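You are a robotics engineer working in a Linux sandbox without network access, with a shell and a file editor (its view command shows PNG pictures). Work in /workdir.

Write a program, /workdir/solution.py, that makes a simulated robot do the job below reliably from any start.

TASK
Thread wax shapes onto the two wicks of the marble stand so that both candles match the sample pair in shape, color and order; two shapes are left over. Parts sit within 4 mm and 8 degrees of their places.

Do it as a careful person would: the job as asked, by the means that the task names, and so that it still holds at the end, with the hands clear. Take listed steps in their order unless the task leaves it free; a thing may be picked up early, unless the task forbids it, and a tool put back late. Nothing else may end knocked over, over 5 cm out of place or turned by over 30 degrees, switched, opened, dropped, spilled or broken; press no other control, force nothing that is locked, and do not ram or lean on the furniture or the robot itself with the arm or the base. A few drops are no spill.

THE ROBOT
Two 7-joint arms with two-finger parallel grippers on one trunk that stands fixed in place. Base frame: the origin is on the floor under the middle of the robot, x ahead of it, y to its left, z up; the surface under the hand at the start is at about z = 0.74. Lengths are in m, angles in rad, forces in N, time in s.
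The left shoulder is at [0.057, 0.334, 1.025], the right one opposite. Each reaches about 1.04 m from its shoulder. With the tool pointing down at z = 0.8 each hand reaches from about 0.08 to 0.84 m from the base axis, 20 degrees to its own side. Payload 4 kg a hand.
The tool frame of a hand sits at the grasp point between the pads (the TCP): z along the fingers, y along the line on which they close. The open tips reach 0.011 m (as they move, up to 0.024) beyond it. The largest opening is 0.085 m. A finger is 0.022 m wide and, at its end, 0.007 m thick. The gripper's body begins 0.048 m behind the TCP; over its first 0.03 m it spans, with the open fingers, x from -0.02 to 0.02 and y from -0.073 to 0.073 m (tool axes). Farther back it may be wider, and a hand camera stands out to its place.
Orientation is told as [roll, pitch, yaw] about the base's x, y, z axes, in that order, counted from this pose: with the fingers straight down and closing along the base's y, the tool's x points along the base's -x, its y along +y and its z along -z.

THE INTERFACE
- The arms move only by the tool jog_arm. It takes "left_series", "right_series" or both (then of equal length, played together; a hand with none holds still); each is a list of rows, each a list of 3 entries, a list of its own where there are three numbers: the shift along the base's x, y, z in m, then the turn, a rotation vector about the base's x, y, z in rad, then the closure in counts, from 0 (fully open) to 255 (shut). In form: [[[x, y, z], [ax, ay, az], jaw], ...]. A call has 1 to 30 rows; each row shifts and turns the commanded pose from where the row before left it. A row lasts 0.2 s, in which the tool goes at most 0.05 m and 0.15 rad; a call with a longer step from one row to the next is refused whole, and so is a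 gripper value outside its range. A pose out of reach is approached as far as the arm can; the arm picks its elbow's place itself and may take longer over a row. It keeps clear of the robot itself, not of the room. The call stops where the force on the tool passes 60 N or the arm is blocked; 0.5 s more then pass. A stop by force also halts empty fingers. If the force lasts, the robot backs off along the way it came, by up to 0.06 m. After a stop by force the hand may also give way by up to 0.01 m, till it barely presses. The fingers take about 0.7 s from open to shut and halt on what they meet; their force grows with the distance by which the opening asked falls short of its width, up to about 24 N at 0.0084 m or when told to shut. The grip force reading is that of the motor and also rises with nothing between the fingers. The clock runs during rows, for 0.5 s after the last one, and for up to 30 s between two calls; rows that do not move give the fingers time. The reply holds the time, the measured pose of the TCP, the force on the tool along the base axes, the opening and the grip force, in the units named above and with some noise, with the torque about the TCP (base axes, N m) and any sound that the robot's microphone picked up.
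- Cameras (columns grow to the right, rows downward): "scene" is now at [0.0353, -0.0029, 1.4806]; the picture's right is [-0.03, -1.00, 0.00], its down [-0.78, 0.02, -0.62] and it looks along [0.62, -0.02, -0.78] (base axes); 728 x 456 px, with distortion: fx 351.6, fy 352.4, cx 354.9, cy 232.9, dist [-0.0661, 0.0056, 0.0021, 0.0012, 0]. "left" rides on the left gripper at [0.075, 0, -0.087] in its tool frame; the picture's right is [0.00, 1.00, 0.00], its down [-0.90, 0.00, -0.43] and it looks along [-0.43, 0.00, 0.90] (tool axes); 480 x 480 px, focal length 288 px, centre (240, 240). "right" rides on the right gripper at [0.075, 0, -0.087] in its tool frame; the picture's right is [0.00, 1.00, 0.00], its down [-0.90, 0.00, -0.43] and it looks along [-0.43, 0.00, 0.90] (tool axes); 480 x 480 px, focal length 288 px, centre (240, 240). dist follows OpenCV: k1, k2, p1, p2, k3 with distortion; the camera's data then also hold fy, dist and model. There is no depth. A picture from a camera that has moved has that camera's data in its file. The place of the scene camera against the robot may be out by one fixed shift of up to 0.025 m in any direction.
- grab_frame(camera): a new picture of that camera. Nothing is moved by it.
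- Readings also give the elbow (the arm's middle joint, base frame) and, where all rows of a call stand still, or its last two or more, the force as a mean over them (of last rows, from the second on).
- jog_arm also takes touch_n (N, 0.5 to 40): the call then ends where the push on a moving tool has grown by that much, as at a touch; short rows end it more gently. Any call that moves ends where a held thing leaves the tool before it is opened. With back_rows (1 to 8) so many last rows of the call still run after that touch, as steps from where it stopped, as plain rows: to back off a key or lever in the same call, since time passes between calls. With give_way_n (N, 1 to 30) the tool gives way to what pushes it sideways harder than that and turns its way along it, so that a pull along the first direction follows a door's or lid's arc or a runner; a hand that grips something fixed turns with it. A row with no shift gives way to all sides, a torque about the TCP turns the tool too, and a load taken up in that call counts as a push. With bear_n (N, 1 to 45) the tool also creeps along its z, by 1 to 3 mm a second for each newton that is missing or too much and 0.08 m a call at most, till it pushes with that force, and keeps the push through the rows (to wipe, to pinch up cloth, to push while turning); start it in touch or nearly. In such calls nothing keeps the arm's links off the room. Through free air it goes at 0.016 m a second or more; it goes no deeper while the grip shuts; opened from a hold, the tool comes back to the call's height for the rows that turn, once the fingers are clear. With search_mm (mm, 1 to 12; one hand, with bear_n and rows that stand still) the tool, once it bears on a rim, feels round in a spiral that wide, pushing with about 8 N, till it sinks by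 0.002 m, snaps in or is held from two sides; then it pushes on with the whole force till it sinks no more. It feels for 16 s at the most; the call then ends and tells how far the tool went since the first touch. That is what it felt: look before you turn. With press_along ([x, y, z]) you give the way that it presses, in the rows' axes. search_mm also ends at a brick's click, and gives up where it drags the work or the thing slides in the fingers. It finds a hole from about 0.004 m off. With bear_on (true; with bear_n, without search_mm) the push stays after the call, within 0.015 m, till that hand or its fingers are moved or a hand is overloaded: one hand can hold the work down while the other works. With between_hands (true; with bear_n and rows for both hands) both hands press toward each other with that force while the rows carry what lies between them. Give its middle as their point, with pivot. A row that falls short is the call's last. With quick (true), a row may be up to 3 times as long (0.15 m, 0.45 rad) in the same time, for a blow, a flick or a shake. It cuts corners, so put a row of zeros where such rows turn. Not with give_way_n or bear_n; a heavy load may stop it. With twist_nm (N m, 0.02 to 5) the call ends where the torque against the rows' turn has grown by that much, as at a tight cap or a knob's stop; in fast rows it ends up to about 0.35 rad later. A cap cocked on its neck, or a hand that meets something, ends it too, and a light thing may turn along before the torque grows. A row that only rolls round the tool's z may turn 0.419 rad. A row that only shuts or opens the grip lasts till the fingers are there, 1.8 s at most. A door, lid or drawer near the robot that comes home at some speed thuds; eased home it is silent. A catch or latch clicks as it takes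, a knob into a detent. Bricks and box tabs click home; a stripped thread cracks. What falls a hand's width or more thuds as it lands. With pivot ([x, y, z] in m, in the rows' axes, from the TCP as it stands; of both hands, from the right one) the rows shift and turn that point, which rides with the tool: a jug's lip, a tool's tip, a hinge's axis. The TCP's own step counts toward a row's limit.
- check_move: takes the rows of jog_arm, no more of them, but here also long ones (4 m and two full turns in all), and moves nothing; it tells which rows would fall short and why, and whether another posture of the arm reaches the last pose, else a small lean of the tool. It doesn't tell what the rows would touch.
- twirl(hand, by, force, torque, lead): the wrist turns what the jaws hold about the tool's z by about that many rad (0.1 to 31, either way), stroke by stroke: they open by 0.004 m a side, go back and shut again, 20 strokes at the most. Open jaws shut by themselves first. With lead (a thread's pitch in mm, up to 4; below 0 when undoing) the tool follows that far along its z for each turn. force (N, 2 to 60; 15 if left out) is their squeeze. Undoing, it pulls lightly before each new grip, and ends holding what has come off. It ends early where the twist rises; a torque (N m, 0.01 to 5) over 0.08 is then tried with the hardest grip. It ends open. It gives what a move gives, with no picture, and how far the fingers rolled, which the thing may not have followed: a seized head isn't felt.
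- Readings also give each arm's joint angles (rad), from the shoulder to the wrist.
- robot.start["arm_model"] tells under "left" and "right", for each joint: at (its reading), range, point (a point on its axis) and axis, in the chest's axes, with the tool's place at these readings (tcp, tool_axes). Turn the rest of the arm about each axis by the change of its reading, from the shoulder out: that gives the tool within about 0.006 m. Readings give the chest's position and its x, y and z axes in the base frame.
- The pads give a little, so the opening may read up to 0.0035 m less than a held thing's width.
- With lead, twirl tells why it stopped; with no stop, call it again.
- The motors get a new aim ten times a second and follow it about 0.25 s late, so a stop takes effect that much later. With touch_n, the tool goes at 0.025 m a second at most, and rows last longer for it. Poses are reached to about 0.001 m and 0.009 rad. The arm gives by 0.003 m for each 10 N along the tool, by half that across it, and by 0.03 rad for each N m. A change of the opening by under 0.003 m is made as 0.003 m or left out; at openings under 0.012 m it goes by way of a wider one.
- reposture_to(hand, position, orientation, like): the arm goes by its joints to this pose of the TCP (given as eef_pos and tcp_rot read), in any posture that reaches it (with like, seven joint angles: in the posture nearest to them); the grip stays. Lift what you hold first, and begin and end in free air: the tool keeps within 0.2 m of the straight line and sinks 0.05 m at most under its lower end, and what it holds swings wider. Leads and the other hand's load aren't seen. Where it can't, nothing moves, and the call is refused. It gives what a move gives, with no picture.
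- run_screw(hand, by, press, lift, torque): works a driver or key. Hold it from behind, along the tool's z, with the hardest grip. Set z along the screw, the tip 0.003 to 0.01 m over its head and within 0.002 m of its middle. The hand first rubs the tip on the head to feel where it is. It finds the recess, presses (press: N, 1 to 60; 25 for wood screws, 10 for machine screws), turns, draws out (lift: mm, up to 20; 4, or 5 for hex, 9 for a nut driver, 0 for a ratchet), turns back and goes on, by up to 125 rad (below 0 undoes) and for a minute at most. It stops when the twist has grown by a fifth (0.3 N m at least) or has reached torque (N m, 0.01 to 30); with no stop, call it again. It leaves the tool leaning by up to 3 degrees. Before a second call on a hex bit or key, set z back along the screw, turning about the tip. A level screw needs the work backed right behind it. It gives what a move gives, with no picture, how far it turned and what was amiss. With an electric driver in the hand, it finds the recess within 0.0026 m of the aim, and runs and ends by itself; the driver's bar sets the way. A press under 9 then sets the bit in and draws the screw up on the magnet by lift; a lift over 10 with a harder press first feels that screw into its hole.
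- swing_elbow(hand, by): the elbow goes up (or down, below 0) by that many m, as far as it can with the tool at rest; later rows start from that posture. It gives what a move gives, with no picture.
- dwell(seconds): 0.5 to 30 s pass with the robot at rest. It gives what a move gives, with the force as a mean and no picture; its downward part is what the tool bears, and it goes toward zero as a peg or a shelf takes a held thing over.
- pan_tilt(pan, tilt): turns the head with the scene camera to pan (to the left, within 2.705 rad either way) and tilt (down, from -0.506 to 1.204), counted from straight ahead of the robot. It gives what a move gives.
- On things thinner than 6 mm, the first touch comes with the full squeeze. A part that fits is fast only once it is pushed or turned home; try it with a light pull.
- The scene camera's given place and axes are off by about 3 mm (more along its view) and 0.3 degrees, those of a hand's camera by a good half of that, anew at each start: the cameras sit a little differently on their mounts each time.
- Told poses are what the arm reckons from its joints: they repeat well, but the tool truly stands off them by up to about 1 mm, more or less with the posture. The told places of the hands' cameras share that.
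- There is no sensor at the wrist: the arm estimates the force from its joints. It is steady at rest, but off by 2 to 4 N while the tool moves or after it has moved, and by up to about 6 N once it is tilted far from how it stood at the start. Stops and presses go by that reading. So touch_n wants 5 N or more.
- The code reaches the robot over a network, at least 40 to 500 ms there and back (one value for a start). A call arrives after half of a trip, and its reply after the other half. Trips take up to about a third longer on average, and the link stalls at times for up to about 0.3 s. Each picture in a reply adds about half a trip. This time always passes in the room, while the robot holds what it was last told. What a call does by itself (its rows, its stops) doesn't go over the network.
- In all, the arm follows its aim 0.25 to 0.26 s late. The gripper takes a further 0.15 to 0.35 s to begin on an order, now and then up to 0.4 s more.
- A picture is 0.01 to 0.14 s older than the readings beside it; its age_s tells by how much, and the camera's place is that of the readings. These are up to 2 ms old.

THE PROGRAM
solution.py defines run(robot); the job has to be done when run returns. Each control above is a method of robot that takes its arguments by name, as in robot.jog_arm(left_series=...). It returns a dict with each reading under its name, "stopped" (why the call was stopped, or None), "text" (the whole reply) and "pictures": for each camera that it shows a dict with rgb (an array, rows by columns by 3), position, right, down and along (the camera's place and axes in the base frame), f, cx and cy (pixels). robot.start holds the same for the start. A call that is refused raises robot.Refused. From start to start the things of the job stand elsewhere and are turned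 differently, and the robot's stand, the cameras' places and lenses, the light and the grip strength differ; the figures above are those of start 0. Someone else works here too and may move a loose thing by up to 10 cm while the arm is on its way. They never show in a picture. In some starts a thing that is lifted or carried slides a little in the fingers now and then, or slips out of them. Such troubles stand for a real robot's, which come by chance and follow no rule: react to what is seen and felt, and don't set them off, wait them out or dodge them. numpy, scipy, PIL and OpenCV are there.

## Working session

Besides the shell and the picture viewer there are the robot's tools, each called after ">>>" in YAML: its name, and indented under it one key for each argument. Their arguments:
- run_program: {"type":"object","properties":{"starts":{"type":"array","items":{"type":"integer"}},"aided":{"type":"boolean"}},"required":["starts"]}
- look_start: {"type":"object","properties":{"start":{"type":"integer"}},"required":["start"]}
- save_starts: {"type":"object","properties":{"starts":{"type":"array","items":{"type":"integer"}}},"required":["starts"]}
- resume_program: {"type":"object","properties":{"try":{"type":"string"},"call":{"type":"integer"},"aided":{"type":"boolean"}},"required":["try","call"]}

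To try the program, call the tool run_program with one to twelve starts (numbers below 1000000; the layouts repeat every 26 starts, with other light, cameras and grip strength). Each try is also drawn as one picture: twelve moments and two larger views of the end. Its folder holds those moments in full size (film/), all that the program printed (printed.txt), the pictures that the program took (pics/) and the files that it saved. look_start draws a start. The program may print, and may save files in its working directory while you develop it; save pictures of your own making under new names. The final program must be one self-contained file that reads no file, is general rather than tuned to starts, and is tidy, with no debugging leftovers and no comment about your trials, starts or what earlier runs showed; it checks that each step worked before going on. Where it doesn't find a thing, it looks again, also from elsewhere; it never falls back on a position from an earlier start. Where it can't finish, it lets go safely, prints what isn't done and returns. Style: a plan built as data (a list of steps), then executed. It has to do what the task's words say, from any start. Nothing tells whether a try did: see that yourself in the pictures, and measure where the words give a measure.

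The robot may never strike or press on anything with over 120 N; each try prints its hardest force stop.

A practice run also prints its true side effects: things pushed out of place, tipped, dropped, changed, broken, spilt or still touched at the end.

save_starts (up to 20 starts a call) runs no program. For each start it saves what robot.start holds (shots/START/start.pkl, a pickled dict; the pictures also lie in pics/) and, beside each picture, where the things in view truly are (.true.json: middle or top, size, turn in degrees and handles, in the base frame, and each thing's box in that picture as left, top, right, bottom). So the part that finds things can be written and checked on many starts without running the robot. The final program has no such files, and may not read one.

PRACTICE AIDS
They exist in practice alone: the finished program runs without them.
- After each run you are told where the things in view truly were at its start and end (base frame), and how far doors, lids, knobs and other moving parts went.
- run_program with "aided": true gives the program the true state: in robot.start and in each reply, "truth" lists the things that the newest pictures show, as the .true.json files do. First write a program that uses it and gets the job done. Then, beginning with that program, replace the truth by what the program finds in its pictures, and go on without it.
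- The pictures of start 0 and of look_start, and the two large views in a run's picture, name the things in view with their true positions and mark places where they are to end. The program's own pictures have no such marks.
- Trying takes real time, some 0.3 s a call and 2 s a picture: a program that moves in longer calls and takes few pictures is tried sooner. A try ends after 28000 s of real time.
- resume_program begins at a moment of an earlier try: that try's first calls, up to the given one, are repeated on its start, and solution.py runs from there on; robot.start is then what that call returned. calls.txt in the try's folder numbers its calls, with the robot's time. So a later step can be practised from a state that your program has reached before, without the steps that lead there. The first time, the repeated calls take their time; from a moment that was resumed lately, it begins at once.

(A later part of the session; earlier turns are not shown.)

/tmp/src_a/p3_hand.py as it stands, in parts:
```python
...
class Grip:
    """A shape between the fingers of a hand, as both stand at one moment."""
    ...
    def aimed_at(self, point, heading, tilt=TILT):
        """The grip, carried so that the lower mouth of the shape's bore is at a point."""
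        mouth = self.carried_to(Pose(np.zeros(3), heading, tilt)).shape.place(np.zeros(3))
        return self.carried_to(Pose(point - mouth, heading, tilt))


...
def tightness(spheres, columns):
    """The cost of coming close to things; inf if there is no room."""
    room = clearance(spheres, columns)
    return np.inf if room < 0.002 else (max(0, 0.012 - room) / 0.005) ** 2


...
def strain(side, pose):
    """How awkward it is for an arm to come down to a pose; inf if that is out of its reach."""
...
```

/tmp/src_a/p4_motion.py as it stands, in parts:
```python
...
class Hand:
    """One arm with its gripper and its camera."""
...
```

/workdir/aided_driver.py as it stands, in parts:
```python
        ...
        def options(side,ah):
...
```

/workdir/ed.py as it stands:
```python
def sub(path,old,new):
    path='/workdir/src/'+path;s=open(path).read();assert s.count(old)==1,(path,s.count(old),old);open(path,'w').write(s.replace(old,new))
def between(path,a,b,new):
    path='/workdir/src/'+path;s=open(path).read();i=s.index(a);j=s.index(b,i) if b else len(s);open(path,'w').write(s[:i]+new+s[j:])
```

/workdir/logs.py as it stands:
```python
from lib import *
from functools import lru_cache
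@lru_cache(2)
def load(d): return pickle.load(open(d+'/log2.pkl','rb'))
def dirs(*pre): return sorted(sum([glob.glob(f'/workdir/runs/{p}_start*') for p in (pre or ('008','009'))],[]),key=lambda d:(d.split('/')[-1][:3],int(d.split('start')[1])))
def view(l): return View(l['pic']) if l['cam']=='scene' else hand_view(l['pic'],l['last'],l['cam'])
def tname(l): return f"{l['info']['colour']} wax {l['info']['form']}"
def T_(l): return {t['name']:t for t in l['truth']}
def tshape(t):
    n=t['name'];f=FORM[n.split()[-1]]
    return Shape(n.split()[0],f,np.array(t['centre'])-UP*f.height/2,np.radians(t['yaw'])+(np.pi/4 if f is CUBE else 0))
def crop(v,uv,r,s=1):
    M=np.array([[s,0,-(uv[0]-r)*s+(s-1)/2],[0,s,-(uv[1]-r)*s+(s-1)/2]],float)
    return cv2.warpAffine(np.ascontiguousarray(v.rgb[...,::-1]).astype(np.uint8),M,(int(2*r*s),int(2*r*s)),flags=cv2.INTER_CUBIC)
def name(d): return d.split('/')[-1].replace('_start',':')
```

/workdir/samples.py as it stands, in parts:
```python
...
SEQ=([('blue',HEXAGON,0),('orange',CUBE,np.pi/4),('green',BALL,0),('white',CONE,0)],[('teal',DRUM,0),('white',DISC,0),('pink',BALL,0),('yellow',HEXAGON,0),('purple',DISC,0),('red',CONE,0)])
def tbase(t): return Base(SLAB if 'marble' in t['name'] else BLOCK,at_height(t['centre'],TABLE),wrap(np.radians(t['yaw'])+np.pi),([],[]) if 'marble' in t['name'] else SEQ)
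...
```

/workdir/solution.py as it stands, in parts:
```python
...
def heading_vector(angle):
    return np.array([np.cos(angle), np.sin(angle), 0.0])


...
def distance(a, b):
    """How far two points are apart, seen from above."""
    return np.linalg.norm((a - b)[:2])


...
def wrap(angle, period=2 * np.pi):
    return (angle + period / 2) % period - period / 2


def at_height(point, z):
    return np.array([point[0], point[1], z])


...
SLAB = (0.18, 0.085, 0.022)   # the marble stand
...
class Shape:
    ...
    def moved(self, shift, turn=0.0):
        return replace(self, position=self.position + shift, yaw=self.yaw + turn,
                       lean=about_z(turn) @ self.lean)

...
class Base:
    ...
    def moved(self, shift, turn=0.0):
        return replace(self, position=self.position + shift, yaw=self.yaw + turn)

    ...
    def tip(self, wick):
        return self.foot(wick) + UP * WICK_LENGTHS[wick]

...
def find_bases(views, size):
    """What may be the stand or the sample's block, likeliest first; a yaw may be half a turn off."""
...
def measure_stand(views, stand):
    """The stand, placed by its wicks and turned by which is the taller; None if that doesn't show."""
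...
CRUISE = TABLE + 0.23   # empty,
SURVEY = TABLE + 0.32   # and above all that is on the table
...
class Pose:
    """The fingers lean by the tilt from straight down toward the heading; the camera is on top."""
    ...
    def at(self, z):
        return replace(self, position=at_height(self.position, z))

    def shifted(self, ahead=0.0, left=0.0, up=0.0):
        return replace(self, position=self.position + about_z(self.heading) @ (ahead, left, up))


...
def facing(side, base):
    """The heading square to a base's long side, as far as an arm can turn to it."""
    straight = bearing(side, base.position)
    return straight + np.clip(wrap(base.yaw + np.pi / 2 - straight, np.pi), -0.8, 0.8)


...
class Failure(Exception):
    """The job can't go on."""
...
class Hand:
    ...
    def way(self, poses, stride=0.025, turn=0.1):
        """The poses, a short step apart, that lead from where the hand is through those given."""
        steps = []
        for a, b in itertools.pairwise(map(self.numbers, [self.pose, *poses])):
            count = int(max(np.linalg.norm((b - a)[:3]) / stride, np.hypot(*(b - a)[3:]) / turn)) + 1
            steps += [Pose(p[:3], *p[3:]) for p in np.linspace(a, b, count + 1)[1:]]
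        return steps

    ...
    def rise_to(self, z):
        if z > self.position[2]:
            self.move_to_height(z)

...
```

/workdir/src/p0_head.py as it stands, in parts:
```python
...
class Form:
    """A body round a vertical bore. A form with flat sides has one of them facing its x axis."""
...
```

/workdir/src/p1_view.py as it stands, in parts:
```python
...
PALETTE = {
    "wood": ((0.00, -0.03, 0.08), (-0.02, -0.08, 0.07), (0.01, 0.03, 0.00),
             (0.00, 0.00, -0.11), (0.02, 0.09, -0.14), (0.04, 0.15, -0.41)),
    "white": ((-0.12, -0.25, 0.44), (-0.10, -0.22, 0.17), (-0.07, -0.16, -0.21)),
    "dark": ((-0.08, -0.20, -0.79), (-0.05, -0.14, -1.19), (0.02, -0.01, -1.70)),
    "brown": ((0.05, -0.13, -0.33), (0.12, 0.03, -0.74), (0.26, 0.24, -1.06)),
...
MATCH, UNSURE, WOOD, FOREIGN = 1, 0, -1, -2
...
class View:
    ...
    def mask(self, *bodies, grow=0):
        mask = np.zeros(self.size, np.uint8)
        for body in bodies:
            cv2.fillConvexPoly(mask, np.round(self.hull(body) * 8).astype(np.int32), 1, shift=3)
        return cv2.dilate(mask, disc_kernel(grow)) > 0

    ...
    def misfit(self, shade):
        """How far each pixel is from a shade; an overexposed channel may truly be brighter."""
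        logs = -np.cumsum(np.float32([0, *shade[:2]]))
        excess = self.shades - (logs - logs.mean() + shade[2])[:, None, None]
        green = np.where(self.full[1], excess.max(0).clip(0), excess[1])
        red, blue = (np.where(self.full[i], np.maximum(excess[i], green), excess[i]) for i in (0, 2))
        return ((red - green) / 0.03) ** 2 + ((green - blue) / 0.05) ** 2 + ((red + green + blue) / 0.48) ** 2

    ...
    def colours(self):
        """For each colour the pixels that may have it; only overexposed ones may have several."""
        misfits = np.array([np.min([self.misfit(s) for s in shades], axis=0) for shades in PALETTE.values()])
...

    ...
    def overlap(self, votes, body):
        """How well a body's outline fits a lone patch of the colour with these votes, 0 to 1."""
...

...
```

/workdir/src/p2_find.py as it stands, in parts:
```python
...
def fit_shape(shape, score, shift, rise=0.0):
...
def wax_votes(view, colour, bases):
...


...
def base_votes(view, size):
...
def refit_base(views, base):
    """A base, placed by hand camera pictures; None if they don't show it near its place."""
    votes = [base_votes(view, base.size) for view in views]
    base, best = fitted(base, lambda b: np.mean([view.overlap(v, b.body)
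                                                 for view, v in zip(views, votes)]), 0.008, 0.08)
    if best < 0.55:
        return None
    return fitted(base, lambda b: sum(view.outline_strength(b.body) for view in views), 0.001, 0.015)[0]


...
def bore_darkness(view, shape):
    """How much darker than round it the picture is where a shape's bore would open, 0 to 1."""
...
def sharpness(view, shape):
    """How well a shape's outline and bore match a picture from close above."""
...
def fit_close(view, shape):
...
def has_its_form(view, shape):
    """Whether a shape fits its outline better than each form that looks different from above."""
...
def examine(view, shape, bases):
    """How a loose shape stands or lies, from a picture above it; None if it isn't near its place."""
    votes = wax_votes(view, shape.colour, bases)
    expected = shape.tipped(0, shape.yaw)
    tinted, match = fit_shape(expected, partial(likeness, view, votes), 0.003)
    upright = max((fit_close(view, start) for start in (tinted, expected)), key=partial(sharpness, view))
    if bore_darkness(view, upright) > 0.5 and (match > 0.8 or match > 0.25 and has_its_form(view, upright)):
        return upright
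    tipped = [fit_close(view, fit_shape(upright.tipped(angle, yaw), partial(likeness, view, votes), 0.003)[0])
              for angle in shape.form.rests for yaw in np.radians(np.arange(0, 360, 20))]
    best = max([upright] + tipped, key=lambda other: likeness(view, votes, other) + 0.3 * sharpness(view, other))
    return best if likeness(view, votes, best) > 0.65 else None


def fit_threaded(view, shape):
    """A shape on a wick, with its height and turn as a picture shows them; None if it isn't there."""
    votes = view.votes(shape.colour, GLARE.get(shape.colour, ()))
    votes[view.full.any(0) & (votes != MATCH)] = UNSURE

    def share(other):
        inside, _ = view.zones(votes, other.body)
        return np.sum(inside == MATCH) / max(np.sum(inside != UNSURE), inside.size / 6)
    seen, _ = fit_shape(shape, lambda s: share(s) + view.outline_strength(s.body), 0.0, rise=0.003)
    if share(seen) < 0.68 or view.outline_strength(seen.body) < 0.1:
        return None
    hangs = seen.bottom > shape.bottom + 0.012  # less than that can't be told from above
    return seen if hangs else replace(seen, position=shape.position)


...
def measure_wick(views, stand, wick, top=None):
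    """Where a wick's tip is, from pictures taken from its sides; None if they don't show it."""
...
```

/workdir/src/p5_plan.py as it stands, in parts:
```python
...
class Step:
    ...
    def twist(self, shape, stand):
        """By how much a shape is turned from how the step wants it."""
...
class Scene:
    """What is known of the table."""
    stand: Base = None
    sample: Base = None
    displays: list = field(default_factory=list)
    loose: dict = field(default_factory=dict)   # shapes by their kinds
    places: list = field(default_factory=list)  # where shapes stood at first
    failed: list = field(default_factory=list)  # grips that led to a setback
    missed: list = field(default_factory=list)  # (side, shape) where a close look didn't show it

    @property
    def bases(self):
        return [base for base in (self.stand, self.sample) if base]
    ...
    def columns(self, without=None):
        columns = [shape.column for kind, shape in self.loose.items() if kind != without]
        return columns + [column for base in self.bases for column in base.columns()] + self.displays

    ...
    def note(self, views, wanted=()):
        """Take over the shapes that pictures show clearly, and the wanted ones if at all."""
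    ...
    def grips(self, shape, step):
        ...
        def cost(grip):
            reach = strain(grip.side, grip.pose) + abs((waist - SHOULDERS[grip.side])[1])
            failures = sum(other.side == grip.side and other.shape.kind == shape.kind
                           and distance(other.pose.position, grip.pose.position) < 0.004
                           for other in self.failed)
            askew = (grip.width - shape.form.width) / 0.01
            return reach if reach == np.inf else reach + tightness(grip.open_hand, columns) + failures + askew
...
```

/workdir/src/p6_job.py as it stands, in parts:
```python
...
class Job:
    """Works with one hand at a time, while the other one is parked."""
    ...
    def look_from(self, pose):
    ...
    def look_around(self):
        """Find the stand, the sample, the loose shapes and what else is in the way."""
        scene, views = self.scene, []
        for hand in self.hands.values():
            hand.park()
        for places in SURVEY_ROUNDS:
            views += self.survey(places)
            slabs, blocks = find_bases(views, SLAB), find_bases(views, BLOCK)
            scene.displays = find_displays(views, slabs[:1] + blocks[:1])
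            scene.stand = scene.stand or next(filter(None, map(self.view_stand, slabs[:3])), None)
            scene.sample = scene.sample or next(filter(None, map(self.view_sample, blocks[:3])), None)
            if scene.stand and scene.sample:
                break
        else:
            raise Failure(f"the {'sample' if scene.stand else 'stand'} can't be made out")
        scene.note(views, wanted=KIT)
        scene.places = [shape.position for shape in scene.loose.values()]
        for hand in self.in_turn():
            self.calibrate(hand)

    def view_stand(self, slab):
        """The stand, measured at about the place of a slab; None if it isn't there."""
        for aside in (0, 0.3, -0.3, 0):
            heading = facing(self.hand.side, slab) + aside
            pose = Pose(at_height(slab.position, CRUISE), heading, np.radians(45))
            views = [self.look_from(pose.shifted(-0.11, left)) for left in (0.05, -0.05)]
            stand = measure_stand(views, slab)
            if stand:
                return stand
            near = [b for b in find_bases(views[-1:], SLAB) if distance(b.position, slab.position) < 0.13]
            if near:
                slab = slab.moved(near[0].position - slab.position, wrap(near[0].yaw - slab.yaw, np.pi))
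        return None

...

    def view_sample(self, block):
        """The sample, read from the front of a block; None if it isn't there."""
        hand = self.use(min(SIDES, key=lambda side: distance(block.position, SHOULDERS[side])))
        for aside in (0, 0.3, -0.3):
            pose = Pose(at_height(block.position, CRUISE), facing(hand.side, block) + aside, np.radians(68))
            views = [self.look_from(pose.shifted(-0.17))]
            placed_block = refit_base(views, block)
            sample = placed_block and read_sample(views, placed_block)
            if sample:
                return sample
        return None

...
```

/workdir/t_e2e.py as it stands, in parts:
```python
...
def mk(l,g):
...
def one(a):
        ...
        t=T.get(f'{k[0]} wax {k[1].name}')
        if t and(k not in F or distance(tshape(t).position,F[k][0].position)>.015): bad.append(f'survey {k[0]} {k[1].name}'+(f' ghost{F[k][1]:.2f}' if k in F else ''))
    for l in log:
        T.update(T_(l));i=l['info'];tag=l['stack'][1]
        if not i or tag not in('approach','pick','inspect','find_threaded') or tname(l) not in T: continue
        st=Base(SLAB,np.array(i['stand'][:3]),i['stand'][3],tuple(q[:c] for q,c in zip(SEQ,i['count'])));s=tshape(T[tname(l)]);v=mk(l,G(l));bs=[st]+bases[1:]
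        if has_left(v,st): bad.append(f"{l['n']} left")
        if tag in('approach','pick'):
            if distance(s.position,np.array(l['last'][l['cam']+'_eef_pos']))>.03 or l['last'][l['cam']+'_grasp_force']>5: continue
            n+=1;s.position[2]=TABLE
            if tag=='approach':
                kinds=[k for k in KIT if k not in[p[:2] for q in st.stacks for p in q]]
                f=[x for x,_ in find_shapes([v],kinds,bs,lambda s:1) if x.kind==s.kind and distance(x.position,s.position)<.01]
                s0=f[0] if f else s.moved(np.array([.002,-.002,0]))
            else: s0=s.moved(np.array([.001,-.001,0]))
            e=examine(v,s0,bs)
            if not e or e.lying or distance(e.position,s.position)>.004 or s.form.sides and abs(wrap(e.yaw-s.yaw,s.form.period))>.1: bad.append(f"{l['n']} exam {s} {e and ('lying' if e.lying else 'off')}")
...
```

View /workdir/v/a.png

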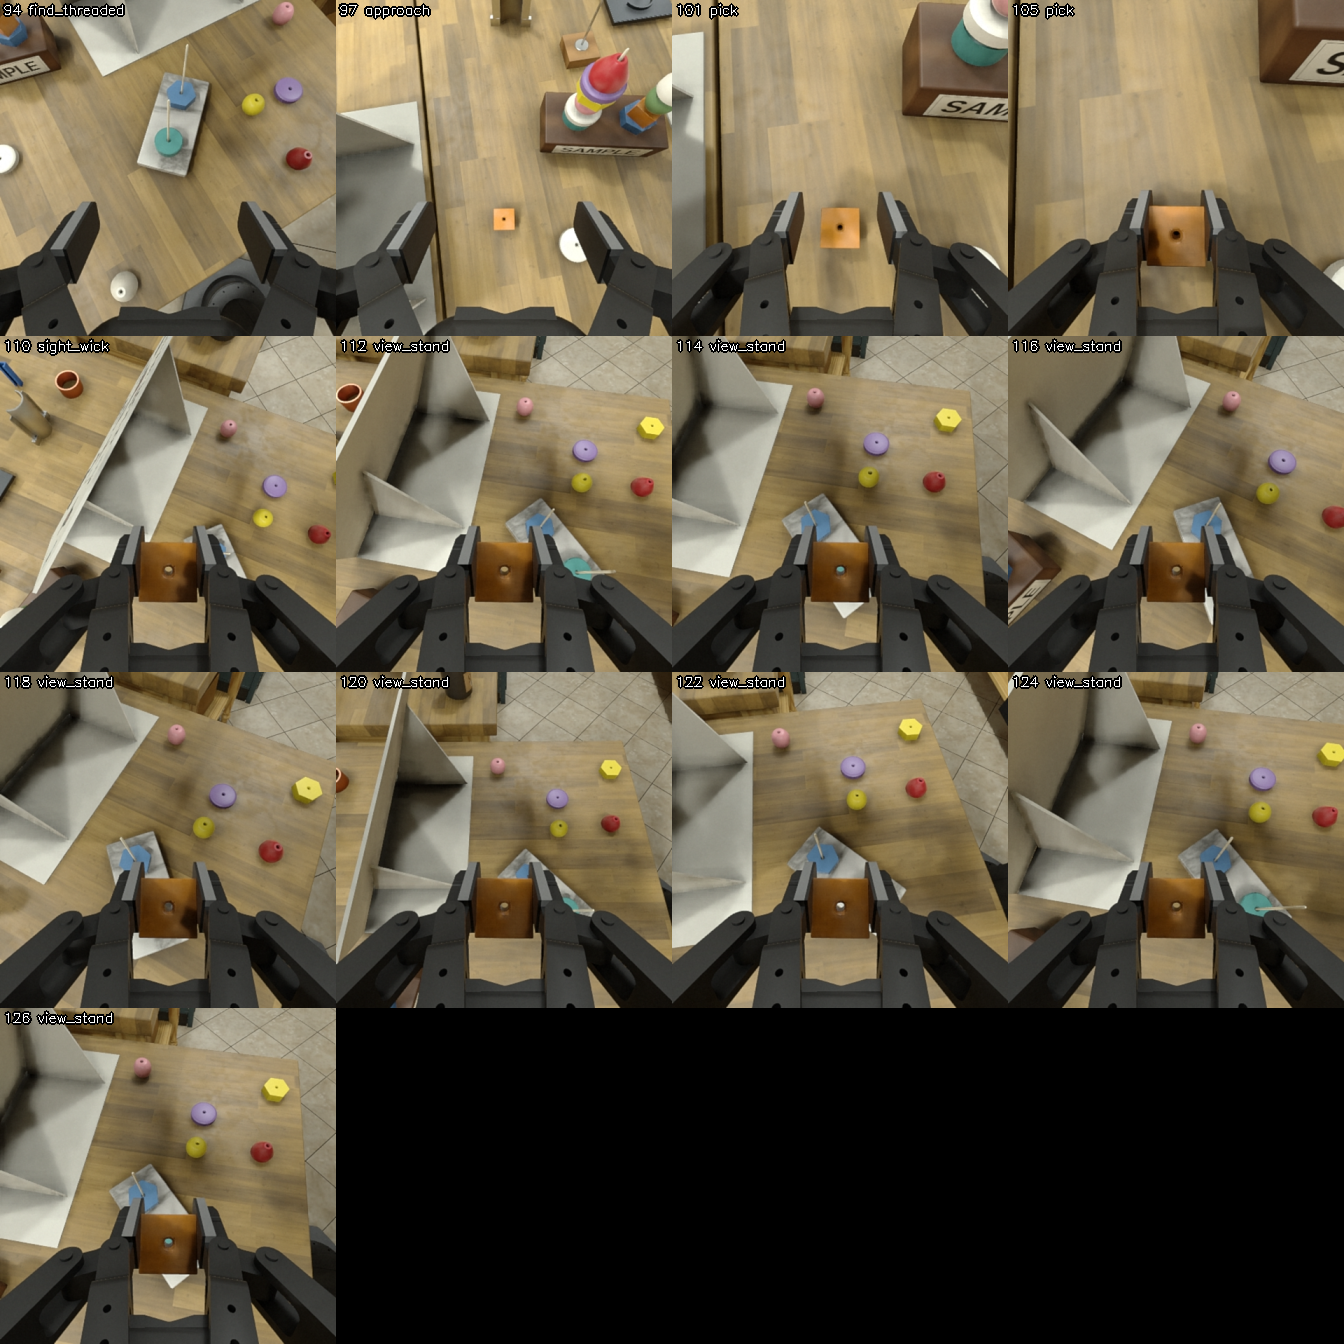

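```bash
cd /workdir && python - <<'E'
from ed import *
between('p6_job.py','''        for aside in (0, 0.3, -0.3, 0):''','''    def view_sample''','''        for aside in (0, 0, 0.3, -0.3):
            heading = facing(self.hand.side, slab) + aside
            pose = Pose(at_height(slab.position, CRUISE), heading, np.radians(45))
            views = [self.look_from(pose.shifted(-0.11, left)) for left in (0.05, -0.05)]
            stand = measure_stand(views, slab)
            if stand:
                return stand
            views.append(self.look_from(replace(pose, tilt=np.radians(20)).at(SURVEY).shifted(-0.14)))
            near = [b for b in find_bases(views, SLAB) if distance(b.position, slab.position) < 0.13]
            if near:
                slab = slab.moved(near[0].position - slab.position, wrap(near[0].yaw - slab.yaw, np.pi))
        return None

    def find_stand_anew(self):
        self.hand.rise_to(CRUISE)
        last = self.scene.stand
        self.scene.stand = self.view_stand(last) or last
        if self.scene.stand is last:
            self.scene.obstacles.append((*last.position[:2], SLAB[0], last.tip(1)[2]))  # wherever it may be
            raise Failure("the stand can't be made out any more")

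''')
E
sed -i 's/scene\.displays/scene.obstacles/; s/self\.displays/self.obstacles/; s/    displays: list = field(default_factory=list)/    obstacles: list = field(default_factory=list)  # as columns/' src/p5_plan.py src/p6_job.py; grep -n "displays\|obstacles" src/*.py
cat > sab_stand.py <<'E'

# development only: shift the believed place of the stand
_do=Job.do;_seen=[];_carry=Job.carry;_rng=np.random.default_rng(3)
def shift(self,why):
    a=_rng.uniform(0,7);d=heading_vector(a)*_rng.uniform(.05,.1);t=_rng.uniform(-.4,.4)
    if len(_seen)==3: d,t=np.array([.05,-.07,0]),.4
    self.scene.stand=self.scene.stand.moved(d,t);print('belief shifted',len(_seen),why,d.round(2),round(t,2))
_once=set()
def carry(self,step):
    _carry(self,step)
    if len(_seen)in(2,4,6,8,9,10) and step not in _once: _once.add(step);shift(self,'after carry')
def do(self,step):
    if step not in _seen:
        _seen.append(step)
        if len(_seen)in(3,7): shift(self,'before approach')
    _do(self,step)
Job.do=do;Job.carry=carry
E
cat src/p*.py sab_stand.py dev_wrap.py > solution.py
(OMP_NUM_THREADS=1 python t_held.py 013 015; OMP_NUM_THREADS=1 timeout 520 python t_e2e.py "(1,1.55)" 013 015 024 ) 2>&1 | tail -40
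```

```text
src/p2_find.py:113:def find_displays(views, bases):
src/p5_plan.py:75:    obstacles: list = field(default_factory=list)  # as columns
src/p5_plan.py:93:        return columns + [column for base in self.bases for column in base.columns()] + self.obstacles
src/p5_plan.py:119:        others = np.array(self.sample.columns() + self.obstacles)
src/p6_job.py:71:            scene.obstacles = find_displays(views, slabs[:1] + blocks[:1])
src/p6_job.py:103:            self.scene.obstacles.append((*last.position[:2], SLAB[0], last.tip(1)[2]))  # wherever it may be
48 upright: lean [0.6 1.9 2.8] score [0.81, 1.07, 1.29] bore [0.38, 0.46, 0.55]
013:19 216 green wax ball 5 -1.0 sc 1.17 bore 0.37 [ 0.2 -0.5  1.9] -1.0
013:21 182 orange wax cube 19 9.2 sc 0.81 bore 0.25 [-1.2  1.4 -2.1] -9.5
013:21 283 pink wax ball 6 1.1 sc 1.02 bore 0.21 [-0.8  1.5  5. ] -4.5
013:19 g1 n30 
013:21 g1 n39 marb rank[1]
013:52 g1 n36 
013:59 g1 n30 
015:101 g1 n32 
024:104 g1 n10 
024:105 g1 n53 
013:19 g1.55 n30 
013:21 g1.55 n39 marb rank[1]
013:52 g1.55 n36 
013:59 g1.55 n30 100 exam orange cube None
015:101 g1.55 n32 
024:105 g1.55 n53 survey teal drum ghost0.84; survey blue hexagon ghost0.70; survey orange cube ghost0.62; survey green ball ghost0.66
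```

>>> run_program:
  starts: [105,104]
  aided: true

```text
start 105: the program ran to its end; ended at 792 s after 495 calls; force stops 0; side effects: none; picture: runs/029_start105/film.png
truly, at the start (base frame, m): marble candle stand middle [0.659, -0.048, 0.819], turned -45.0 degrees; teal wax drum middle [0.603, 0.128, 0.75], turned 74.0 degrees; white wax disc middle [0.752, 0.244, 0.747], turned 147.0 degrees; pink wax ball middle [0.751, -0.357, 0.756], turned -159.0 degrees; yellow wax hexagon middle [0.469, -0.351, 0.748], turned -32.0 degrees; purple wax disc middle [0.609, -0.269, 0.747], turned -135.0 degrees; red wax cone middle [0.493, -0.204, 0.755], turned -124.0 degrees; blue wax hexagon middle [0.61, 0.207, 0.748], turned 62.0 degrees; orange wax cube middle [0.81, 0.349, 0.753], turned -144.0 degrees; green wax ball middle [0.572, 0.353, 0.756], turned 32.0 degrees; white wax cone middle [0.468, 0.154, 0.755], turned 115.0 degrees; red wax drum middle [0.521, 0.273, 0.75], turned -29.0 degrees; yellow wax ball middle [0.616, -0.188, 0.756], turned -64.0 degrees
truly, at the end (base frame, m): marble candle stand middle [0.659, -0.048, 0.819], turned -45.0 degrees; teal wax drum middle [0.627, -0.016, 0.772], turned 66.0 degrees; white wax disc middle [0.627, -0.016, 0.788], turned 127.0 degrees; pink wax ball middle [0.627, -0.017, 0.811], turned -130.0 degrees; yellow wax hexagon middle [0.627, -0.017, 0.835], turned 15.0 degrees; purple wax disc middle [0.627, -0.017, 0.849], turned -105.0 degrees; red wax cone middle [0.482, -0.278, 0.755], turned -130.0 degrees; blue wax hexagon middle [0.691, -0.08, 0.77], turned 75.0 degrees; orange wax cube middle [0.691, -0.08, 0.791], turned -135.0 degrees; green wax ball middle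 [0.69, -0.081, 0.82], turned -7.0 degrees; white wax cone middle [0.69, -0.081, 0.851], turned 85.0 degrees; carousel leaflet middle [0.84, 0.571, 0.873], turned 180.0 degrees; fall candle middle [0.857, -0.59, 0.824], turned -85.0 degrees; red wax drum middle [0.521, 0.273, 0.75], turned -29.0 degrees
belief shifted 2 after carry [0.05 0.03 0.  ] 0.24
belief shifted 3 before approach [ 0.05 -0.07  0.  ] 0.4
belief shifted 4 after carry [-0.06 -0.01  0.  ] 0.19
belief shifted 6 after carry [0.05 0.05 0.  ] 0.01
belief shifted 7 before approach [-0.08  0.01  0.  ] 0.19
belief shifted 8 after carry [0.06 0.03 0.  ] 0.12
belief shifted 9 after carry [ 0.01 -0.06  0.  ] -0.4
belief shifted 10 after carry [0.06 0.03 0.  ] -0.15
Stopped: the stand can't be made out any more.
Not done: red cone on the tall wick.

start 104: the program ran to its end; ended at 807 s after 478 calls; force stops 0; side effects: none; picture: runs/029_start104/film.png
truly, at the start (base frame, m): marble candle stand middle [0.634, 0.123, 0.819], turned -61.0 degrees; teal wax drum middle [0.672, -0.341, 0.75], turned -27.0 degrees; white wax disc middle [0.771, 0.177, 0.747], turned 179.0 degrees; pink wax ball middle [0.747, -0.05, 0.756], turned 2.0 degrees; yellow wax hexagon middle [0.765, -0.245, 0.748], turned 175.0 degrees; purple wax disc middle [0.528, -0.381, 0.747], turned -20.0 degrees; red wax cone middle [0.469, 0.014, 0.755], turned -78.0 degrees; blue wax hexagon middle [0.588, -0.1, 0.748], turned 143.0 degrees; orange wax cube middle [0.662, 0.347, 0.753], turned -21.0 degrees; green wax ball middle [0.748, 0.398, 0.756], turned -165.0 degrees; white wax cone middle [0.5, 0.186, 0.755], turned 33.0 degrees; red wax drum middle [0.521, 0.273, 0.75], turned -29.0 degrees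; yellow wax ball middle [0.616, -0.188, 0.756], turned -64.0 degrees; carousel leaflet middle [0.84, 0.571, 0.873], turned 180.0 degrees
truly, at the end (base frame, m): marble candle stand middle [0.634, 0.123, 0.819], turned -61.0 degrees; teal wax drum middle [0.612, 0.163, 0.772], turned 6.0 degrees; white wax disc middle [0.611, 0.162, 0.788], turned 179.0 degrees; pink wax ball middle [0.611, 0.163, 0.811], turned 26.0 degrees; yellow wax hexagon middle [0.612, 0.164, 0.835], turned 178.0 degrees; purple wax disc middle [0.611, 0.163, 0.849], turned 72.0 degrees; red wax cone middle [0.612, 0.163, 0.871], turned -63.0 degrees; blue wax hexagon middle [0.656, 0.084, 0.77], turned 179.0 degrees; orange wax cube middle [0.656, 0.083, 0.791], turned -61.0 degrees; green wax ball middle [0.655, 0.083, 0.82], turned 160.0 degrees; white wax cone middle [0.655, 0.085, 0.851], turned 27.0 degrees; carousel leaflet middle [0.84, 0.571, 0.873], turned 180.0 degrees; fall candle middle [0.857, -0.59, 0.824], turned -85.0 degrees; red wax drum middle [0.521, 0.273, 0.75], turned -29.0 degrees
belief shifted 2 after carry [0.05 0.03 0.  ] 0.24
belief shifted 3 before approach [ 0.05 -0.07  0.  ] 0.4
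belief shifted 4 after carry [-0.06 -0.01  0.  ] 0.19
belief shifted 6 after carry [0.05 0.05 0.  ] 0.01
belief shifted 7 before approach [-0.08  0.01  0.  ] 0.19
belief shifted 8 after carry [0.06 0.03 0.  ] 0.12
belief shifted 9 after carry [ 0.01 -0.06  0.  ] -0.4
belief shifted 10 after carry [0.06 0.03 0.  ] -0.15
Both candles match the sample pair.
```

```bash
cd /workdir && cat > t_stand.py <<'E'
from samples import *
from t_e2e import mk
for d in dirs(*sys.argv[1:]):
    log,calls=load(d);L=[l for l in log if l['stack'][1]=='view_stand' and l['info']]
    i=0
    while i<len(L)-1:
        a,b=L[i:i+2]
        H=Hand.__new__(Hand);H.side=a['cam'];H.note(a['last'])
        if H.pose.tilt<.5: i+=1;continue
        i+=2;inf=a['info'];t=[T_(l)['marble candle stand'] for l in log if 'marble candle stand' in T_(l)][0];tb=tbase(t)
        st=replace(tb,stacks=tuple(q[:c] for q,c in zip(SEQ,inf['count'])));V=[]
        for l in (a,b):
            v=mk(l,1)
            if tname(l) in T_(l) and l['last'][l['cam']+'_grasp_force']>5: v.covered|=v.mask(tshape(T_(l)[tname(l)]).body,grow=6)
            V.append(v)
        s0=st.moved(np.array([.003,-.003,0]),.04);r=refit_base(V,s0)
        ov=[round(v.overlap(base_votes(v,SLAB),st.body),2) for v in V]
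        tips=[r and measure_wick(V,r,w,r.tip(0)[2]) for w in(0,1)];m=measure_stand(V,s0)
        print(name(d),a['n'],inf['count'],'off %.0f'%(1e3*distance(H.pose.shifted(.11,-.05).position,st.position)),ov,r and ('%.1f'%(1e3*distance(r.position,st.position))),[t is not None for t in tips],m and '%.1f %.0f'%(1e3*distance(m.position,st.position),np.degrees(wrap(m.yaw-st.yaw))))
E
python t_stand.py 029 | awk '{print}' | grep -v "xx" | tail -44
```

```text
029:104 82 [1, 0] off 63 [np.float64(0.18), np.float64(0.3)] None [False, False] None
029:104 88 [1, 0] off 1 [np.float64(0.71), np.float64(0.59)] 1.4 [True, True] 1.0 0
029:104 133 [1, 1] off 84 [np.float64(0.56), np.float64(0.68)] 2.3 [True, True] 1.8 -0
029:104 139 [1, 1] off 2 [np.float64(0.73), np.float64(0.72)] 1.8 [True, True] 1.2 -0
029:104 179 [2, 1] off 58 [np.float64(0.74), np.float64(0.74)] 2.7 [True, True] 2.2 -1
029:104 257 [2, 3] off 70 [np.float64(0.16), np.float64(0.12)] None [False, False] None
029:104 263 [2, 3] off 2 [np.float64(0.64), np.float64(0.66)] 1.6 [True, True] 1.4 -0
029:104 306 [3, 3] off 81 [np.float64(0.69), np.float64(0.71)] 3.0 [True, True] 1.8 0
029:104 312 [3, 3] off 4 [np.float64(0.59), np.float64(0.56)] 1.6 [True, True] 1.1 1
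029:104 350 [3, 4] off 65 [np.float64(0.17), np.float64(0.19)] None [False, False] None
029:104 356 [3, 4] off 3 [np.float64(0.61), np.float64(0.55)] 1.9 [True, True] 1.1 1
029:104 409 [4, 4] off 63 [np.float64(0.39), np.float64(0.53)] None [False, False] None
029:104 415 [4, 4] off 3 [np.float64(0.5), np.float64(0.54)] None [False, False] None
029:104 453 [4, 5] off 67 [np.float64(0.26), np.float64(0.19)] None [False, False] None
029:104 459 [4, 5] off 1 [np.float64(0.58), np.float64(0.55)] 1.9 [True, True] 1.4 1
029:105 88 [1, 0] off 61 [np.float64(0.25), np.float64(0.15)] None [False, False] None
029:105 94 [1, 0] off 2 [np.float64(0.57), np.float64(0.66)] 2.3 [True, True] 0.8 -0
029:105 132 [1, 1] off 85 [np.float64(0.21), np.float64(0.28)] None [False, False] None
029:105 138 [1, 1] off 2 [np.float64(0.64), np.float64(0.63)] 2.0 [True, True] 1.2 -0
029:105 193 [2, 1] off 59 [np.float64(0.44), np.float64(0.51)] None [False, False] None
029:105 199 [2, 1] off 1 [np.float64(0.51), np.float64(0.54)] None [False, False] None
029:105 205 [2, 1] off 3 [np.float64(0.55), np.float64(0.58)] 2.1 [True, True] 0.6 0
029:105 282 [2, 3] off 68 [np.float64(0.26), np.float64(0.14)] None [False, False] None
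029:105 288 [2, 3] off 2 [np.float64(0.53), np.float64(0.6)] 2.1 [True, True] 0.6 -0
029:105 324 [3, 3] off 81 [np.float64(0.48), np.float64(0.62)] 2.2 [True, True] None
029:105 330 [3, 3] off 1 [np.float64(0.49), np.float64(0.56)] None [False, False] None
029:105 336 [3, 3] off 2 [np.float64(0.53), np.float64(0.61)] 1.6 [True, True] 0.6 -0
029:105 376 [3, 4] off 62 [np.float64(0.19), np.float64(0.3)] None [False, False] None
029:105 382 [3, 4] off 1 [np.float64(0.63), np.float64(0.65)] 0.7 [True, True] 0.6 0
029:105 425 [4, 4] off 65 [np.float64(0.56), np.float64(0.64)] 0.6 [True, True] 0.7 -0
029:105 466 [4, 5] off 64 [np.float64(0.27), np.float64(0.23)] None [False, False] None
029:105 472 [4, 5] off 1 [np.float64(0.43), np.float64(0.53)] None [False, False] None
029:105 478 [4, 5] off 1 [np.float64(0.5), np.float64(0.56)] None [False, False] None
029:105 484 [4, 5] off 1 [np.float64(0.33), np.float64(0.48)] None [False, False] None
```

```bash
cd /workdir && python - <<'E'
from ed import *
sub('p2_find.py','if best < 0.55:','if best < 0.4:')
E
python t_stand.py 029 | sed 's/np.float64//g' | grep -v "off [0-9][0-9]" | awk '{print $1,$2,$3,$4,$(NF-1),$NF}' | tr '\n' ';'; echo; python t_stand.py 029 | sed 's/np.float64//g' | grep "off [0-9][0-9]" | awk '{print $(NF-1),$NF}' | tr '\n' ';'; echo
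cat src/p*.py > /tmp/c.py; awk 'length>108 {print FILENAME": "FNR": "$0}' src/p*.py; python -m pyflakes /tmp/c.py 2>&1 | head; python - <<'E'
import ast,re,collections
s=open('/tmp/c.py').read();t=ast.parse(s)
names=[]
for n in ast.walk(t):
    if isinstance(n,(ast.FunctionDef,ast.ClassDef)): names.append(n.name)
for n in t.body:
    if isinstance(n,ast.Assign):
        for x in ast.walk(n.targets[0]):
            if isinstance(x,ast.Name): names.append(x.id)
    if isinstance(n,(ast.Import,ast.ImportFrom)): names+=[a.asname or a.name for a in n.names]
for n in names:
    if len(re.findall(r'\b'+n+r'\b',s))<2: print('unused',n)
E
grep -n -B3 '^# ----' /tmp/c.py | grep -v '^--' | awk -F'[-:]' '{printf "%s|", substr($0,1,14)} NR%4==0{print ""}'
```

```text
029:104 88 [1, 0] 1.0 0;029:104 139 [1, 1] 1.2 -0;029:104 263 [2, 3] 1.4 -0;029:104 312 [3, 3] 1.1 1;029:104 356 [3, 4] 1.1 1;029:104 415 [4, 4] 1.4 -0;029:104 459 [4, 5] 1.4 1;029:105 94 [1, 0] 0.8 -0;029:105 138 [1, 1] 1.2 -0;029:105 199 [2, 1] 0.7 0;029:105 205 [2, 1] 0.6 0;029:105 288 [2, 3] 0.6 -0;029:105 330 [3, 3] 1.8 -0;029:105 336 [3, 3] 0.6 -0;029:105 382 [3, 4] 0.6 0;029:105 472 [4, 5] 0.9 -0;029:105 478 [4, 5] 0.8 -0;029:105 484 [4, 5] 11.7 2;
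False] None;1.8 -0;2.2 -1;False] None;1.8 0;False] None;1.2 -1;False] None;False] None;False] None;True] None;False] None;True] None;False] None;0.7 -0;False] None;
src/p0_head.py: 96: BALL = Form("ball", tuple((0.019 * np.cos(a), 0.019 * (np.sin(a) + np.sin(1))) for a in np.linspace(-1, 1, 9)),
src/p1_view.py: 105:         return ((red - green) / 0.03) ** 2 + ((green - blue) / 0.05) ** 2 + ((red + green + blue) / 0.48) ** 2
src/p1_view.py: 110:         misfits = np.array([np.min([self.misfit(s) for s in shades], axis=0) for shades in PALETTE.values()])
src/p1_view.py: 119:         votes = np.select([self.colours[colour], self.colours["wood"], unsure], [MATCH, WOOD, UNSURE], FOREIGN)
src/p2_find.py: 160:     tipped = [fit_close(view, fit_shape(upright.tipped(angle, yaw), partial(likeness, view, votes), 0.003)[0])
src/p2_find.py: 162:     best = max([upright] + tipped, key=lambda other: likeness(view, votes, other) + 0.3 * sharpness(view, other))
src/p3_hand.py: 80:         return Grip(self.side, pose, replace(shape, position=middle - half, yaw=shape.yaw + turn, lean=lean))
src/p5_plan.py: 155:             return reach if reach == np.inf else reach + tightness(grip.open_hand, columns) + failures + askew
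src/p5_plan.py: 179:                 options.append((cost + strain(grip.side, down.pose) + tightness(down.spheres, columns), down))
src/p6_job.py: 220:         near = next(pose for pose in self.hand.way([seated]) if distance(pose.position, seated.position) < 0.13)
src/p6_job.py: 333:         grip = self.grip.aimed_at(shape.position, self.grip.pose.heading - step.twist(shape, self.scene.stand))
python3.13: No module named pyflakes
22-ZONE = ((0.|23-|24-|25:# ---------|
214-        re|215-|216-|217:# --------|
383-        re|384-|385-|386:# --------|
506-    return|507-|508-|509:# --------|
656-    return|657-|658-|659:# --------|
709-    return|710-|711-|712:# --------|
986-          |987-|988-|989:# --------|
1166-        r|1167-|1168-|1169:# -------|
```

```bash
cd /workdir && python - <<'E'
from ed import *
sub('p0_head.py','''BALL = Form("ball", tuple((0.019 * np.cos(a), 0.019 * (np.sin(a) + np.sin(1))) for a in np.linspace(-1, 1, 9)),
            rests=(0.77, 1.08, 1.38))''','''BALL = Form("ball", tuple((0.019 * np.cos(a), 0.019 * (np.sin(a) + np.sin(1)))
                          for a in np.linspace(-1, 1, 9)), rests=(0.77, 1.08, 1.38))''')
sub('p1_view.py','''        return ((red - green) / 0.03) ** 2 + ((green - blue) / 0.05) ** 2 + ((red + green + blue) / 0.48) ** 2''',
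'''        tint = ((red - green) / 0.03) ** 2 + ((green - blue) / 0.05) ** 2
        return tint + ((red + green + blue) / 0.48) ** 2''')
sub('p1_view.py','''        misfits = np.array([np.min([self.misfit(s) for s in shades], axis=0) for shades in PALETTE.values()])''',
'''        misfits = np.array([np.min([self.misfit(shade) for shade in shades], axis=0)
                            for shades in PALETTE.values()])''')
sub('p1_view.py','''        votes = np.select([self.colours[colour], self.colours["wood"], unsure], [MATCH, WOOD, UNSURE], FOREIGN)''',
'''        cases = [self.colours[colour], self.colours["wood"], unsure]
        votes = np.select(cases, [MATCH, WOOD, UNSURE], FOREIGN)''')
between('p2_find.py','''    votes = wax_votes(view, shape.colour, bases)
    expected''','''def fit_threaded''','''    alike = partial(likeness, view, wax_votes(view, shape.colour, bases))
    expected = shape.tipped(0, shape.yaw)
    tinted, match = fit_shape(expected, alike, 0.003)
    upright = max((fit_close(view, start) for start in (tinted, expected)), key=partial(sharpness, view))
    if bore_darkness(view, upright) > 0.5 and (match > 0.8 or match > 0.25 and has_its_form(view, upright)):
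        return upright
    tipped = [fit_close(view, fit_shape(upright.tipped(angle, yaw), alike, 0.003)[0])
              for angle in shape.form.rests for yaw in np.radians(np.arange(0, 360, 20))]
    best = max([upright] + tipped, key=lambda other: alike(other) + 0.3 * sharpness(view, other))
    return best if alike(best) > 0.65 else None


''')
sub('p3_hand.py','''        return Grip(self.side, pose, replace(shape, position=middle - half, yaw=shape.yaw + turn, lean=lean))''',
'''        shape = replace(shape, position=middle - half, yaw=shape.yaw + turn, lean=lean)
        return Grip(self.side, pose, shape)''')
sub('p5_plan.py','''            failures = sum(other.side''','''            if reach == np.inf:
                return reach
            failures = sum(other.side''')
sub('p5_plan.py','''return reach if reach == np.inf else reach + tightness''','''return reach + tightness''')
sub('p5_plan.py','''                options.append((cost + strain(grip.side, down.pose) + tightness(down.spheres, columns), down))''',
'''                effort = strain(grip.side, down.pose) + tightness(down.spheres, columns)
                options.append((cost + effort, down))''')
sub('p6_job.py','''        near = next(pose for pose in self.hand.way([seated]) if distance(pose.position, seated.position) < 0.13)''',
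'''        way = self.hand.way([seated])
        near = next(pose for pose in way if distance(pose.position, seated.position) < 0.13)''')
sub('p6_job.py','''        grip = self.grip.aimed_at(shape.position, self.grip.pose.heading - step.twist(shape, self.scene.stand))''',
'''        heading = self.grip.pose.heading - step.twist(shape, self.scene.stand)
        grip = self.grip.aimed_at(shape.position, heading)''')
E
cat src/p*.py > solution.py; awk 'length>108' solution.py; wc -l solution.py; python -c "import solution"; grep -n "truth\|open(\|pickle\|DEBUG\|print(" solution.py; cp solution.py clean_v2.py
cat > judge.py <<'E'
"""check the printed true end positions, pasted on stdin or read from the run folder"""
import sys,re,glob,numpy as np
H={'teal wax drum':(1,.772),'white wax disc':(1,.788),'pink wax ball':(1,.811),'yellow wax hexagon':(1,.835),'purple wax disc':(1,.849),'red wax cone':(1,.871),'blue wax hexagon':(0,.77),'orange wax cube':(0,.791),'green wax ball':(0,.82),'white wax cone':(0,.851)}
def judge(line):
    T={m[0].strip():(np.array(eval(m[1])),float(m[2])) for m in re.findall(r'([a-z ]+) middle (\[[^\]]*\]), turned (-?[\d.]+)',line.split('):',1)[1])}
    c,y=T['marble candle stand'];u=np.array([np.cos(np.radians(y)),np.sin(np.radians(y))]);d=[];dz=[];tw=[]
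    for n,(w,z) in H.items():
        p,a=T[n];d.append(np.linalg.norm(p[:2]-c[:2]+(2*w-1)*.045*u));dz.append(abs(p[2]-z))
        per=60 if 'hex' in n else 90 if 'cube' in n else 0
        if per: tw.append(abs((a-y+per/2)%per-per/2))
    return 'off %.1f mm, height %.1f mm, twist %.0f deg'%(max(d)*1e3,max(dz)*1e3,max(tw))
if __name__=='__main__':
    for l in sys.stdin:
        if 'at the end' in l: print(judge(l))
E
ls runs/029_start104; grep -rl "truly" runs/029_start104 | head
```

```text
1577 solution.py
1505:        print(f"{step}: squaring it up")
1516:        print(f"{step}: taking it off, as the shape beneath has turned")
1555:                print(f"{step}: trying again ({setback})")
1574:        print(f"Stopped: {trouble}.")
1577:    print(f"Not done: {', '.join(undone)}." if undone else "Both candles match the sample pair.")
calls.txt
film
film.png
log2.pkl
pics
printed.txt
solution.py
runs/029_start104/solution.py
```

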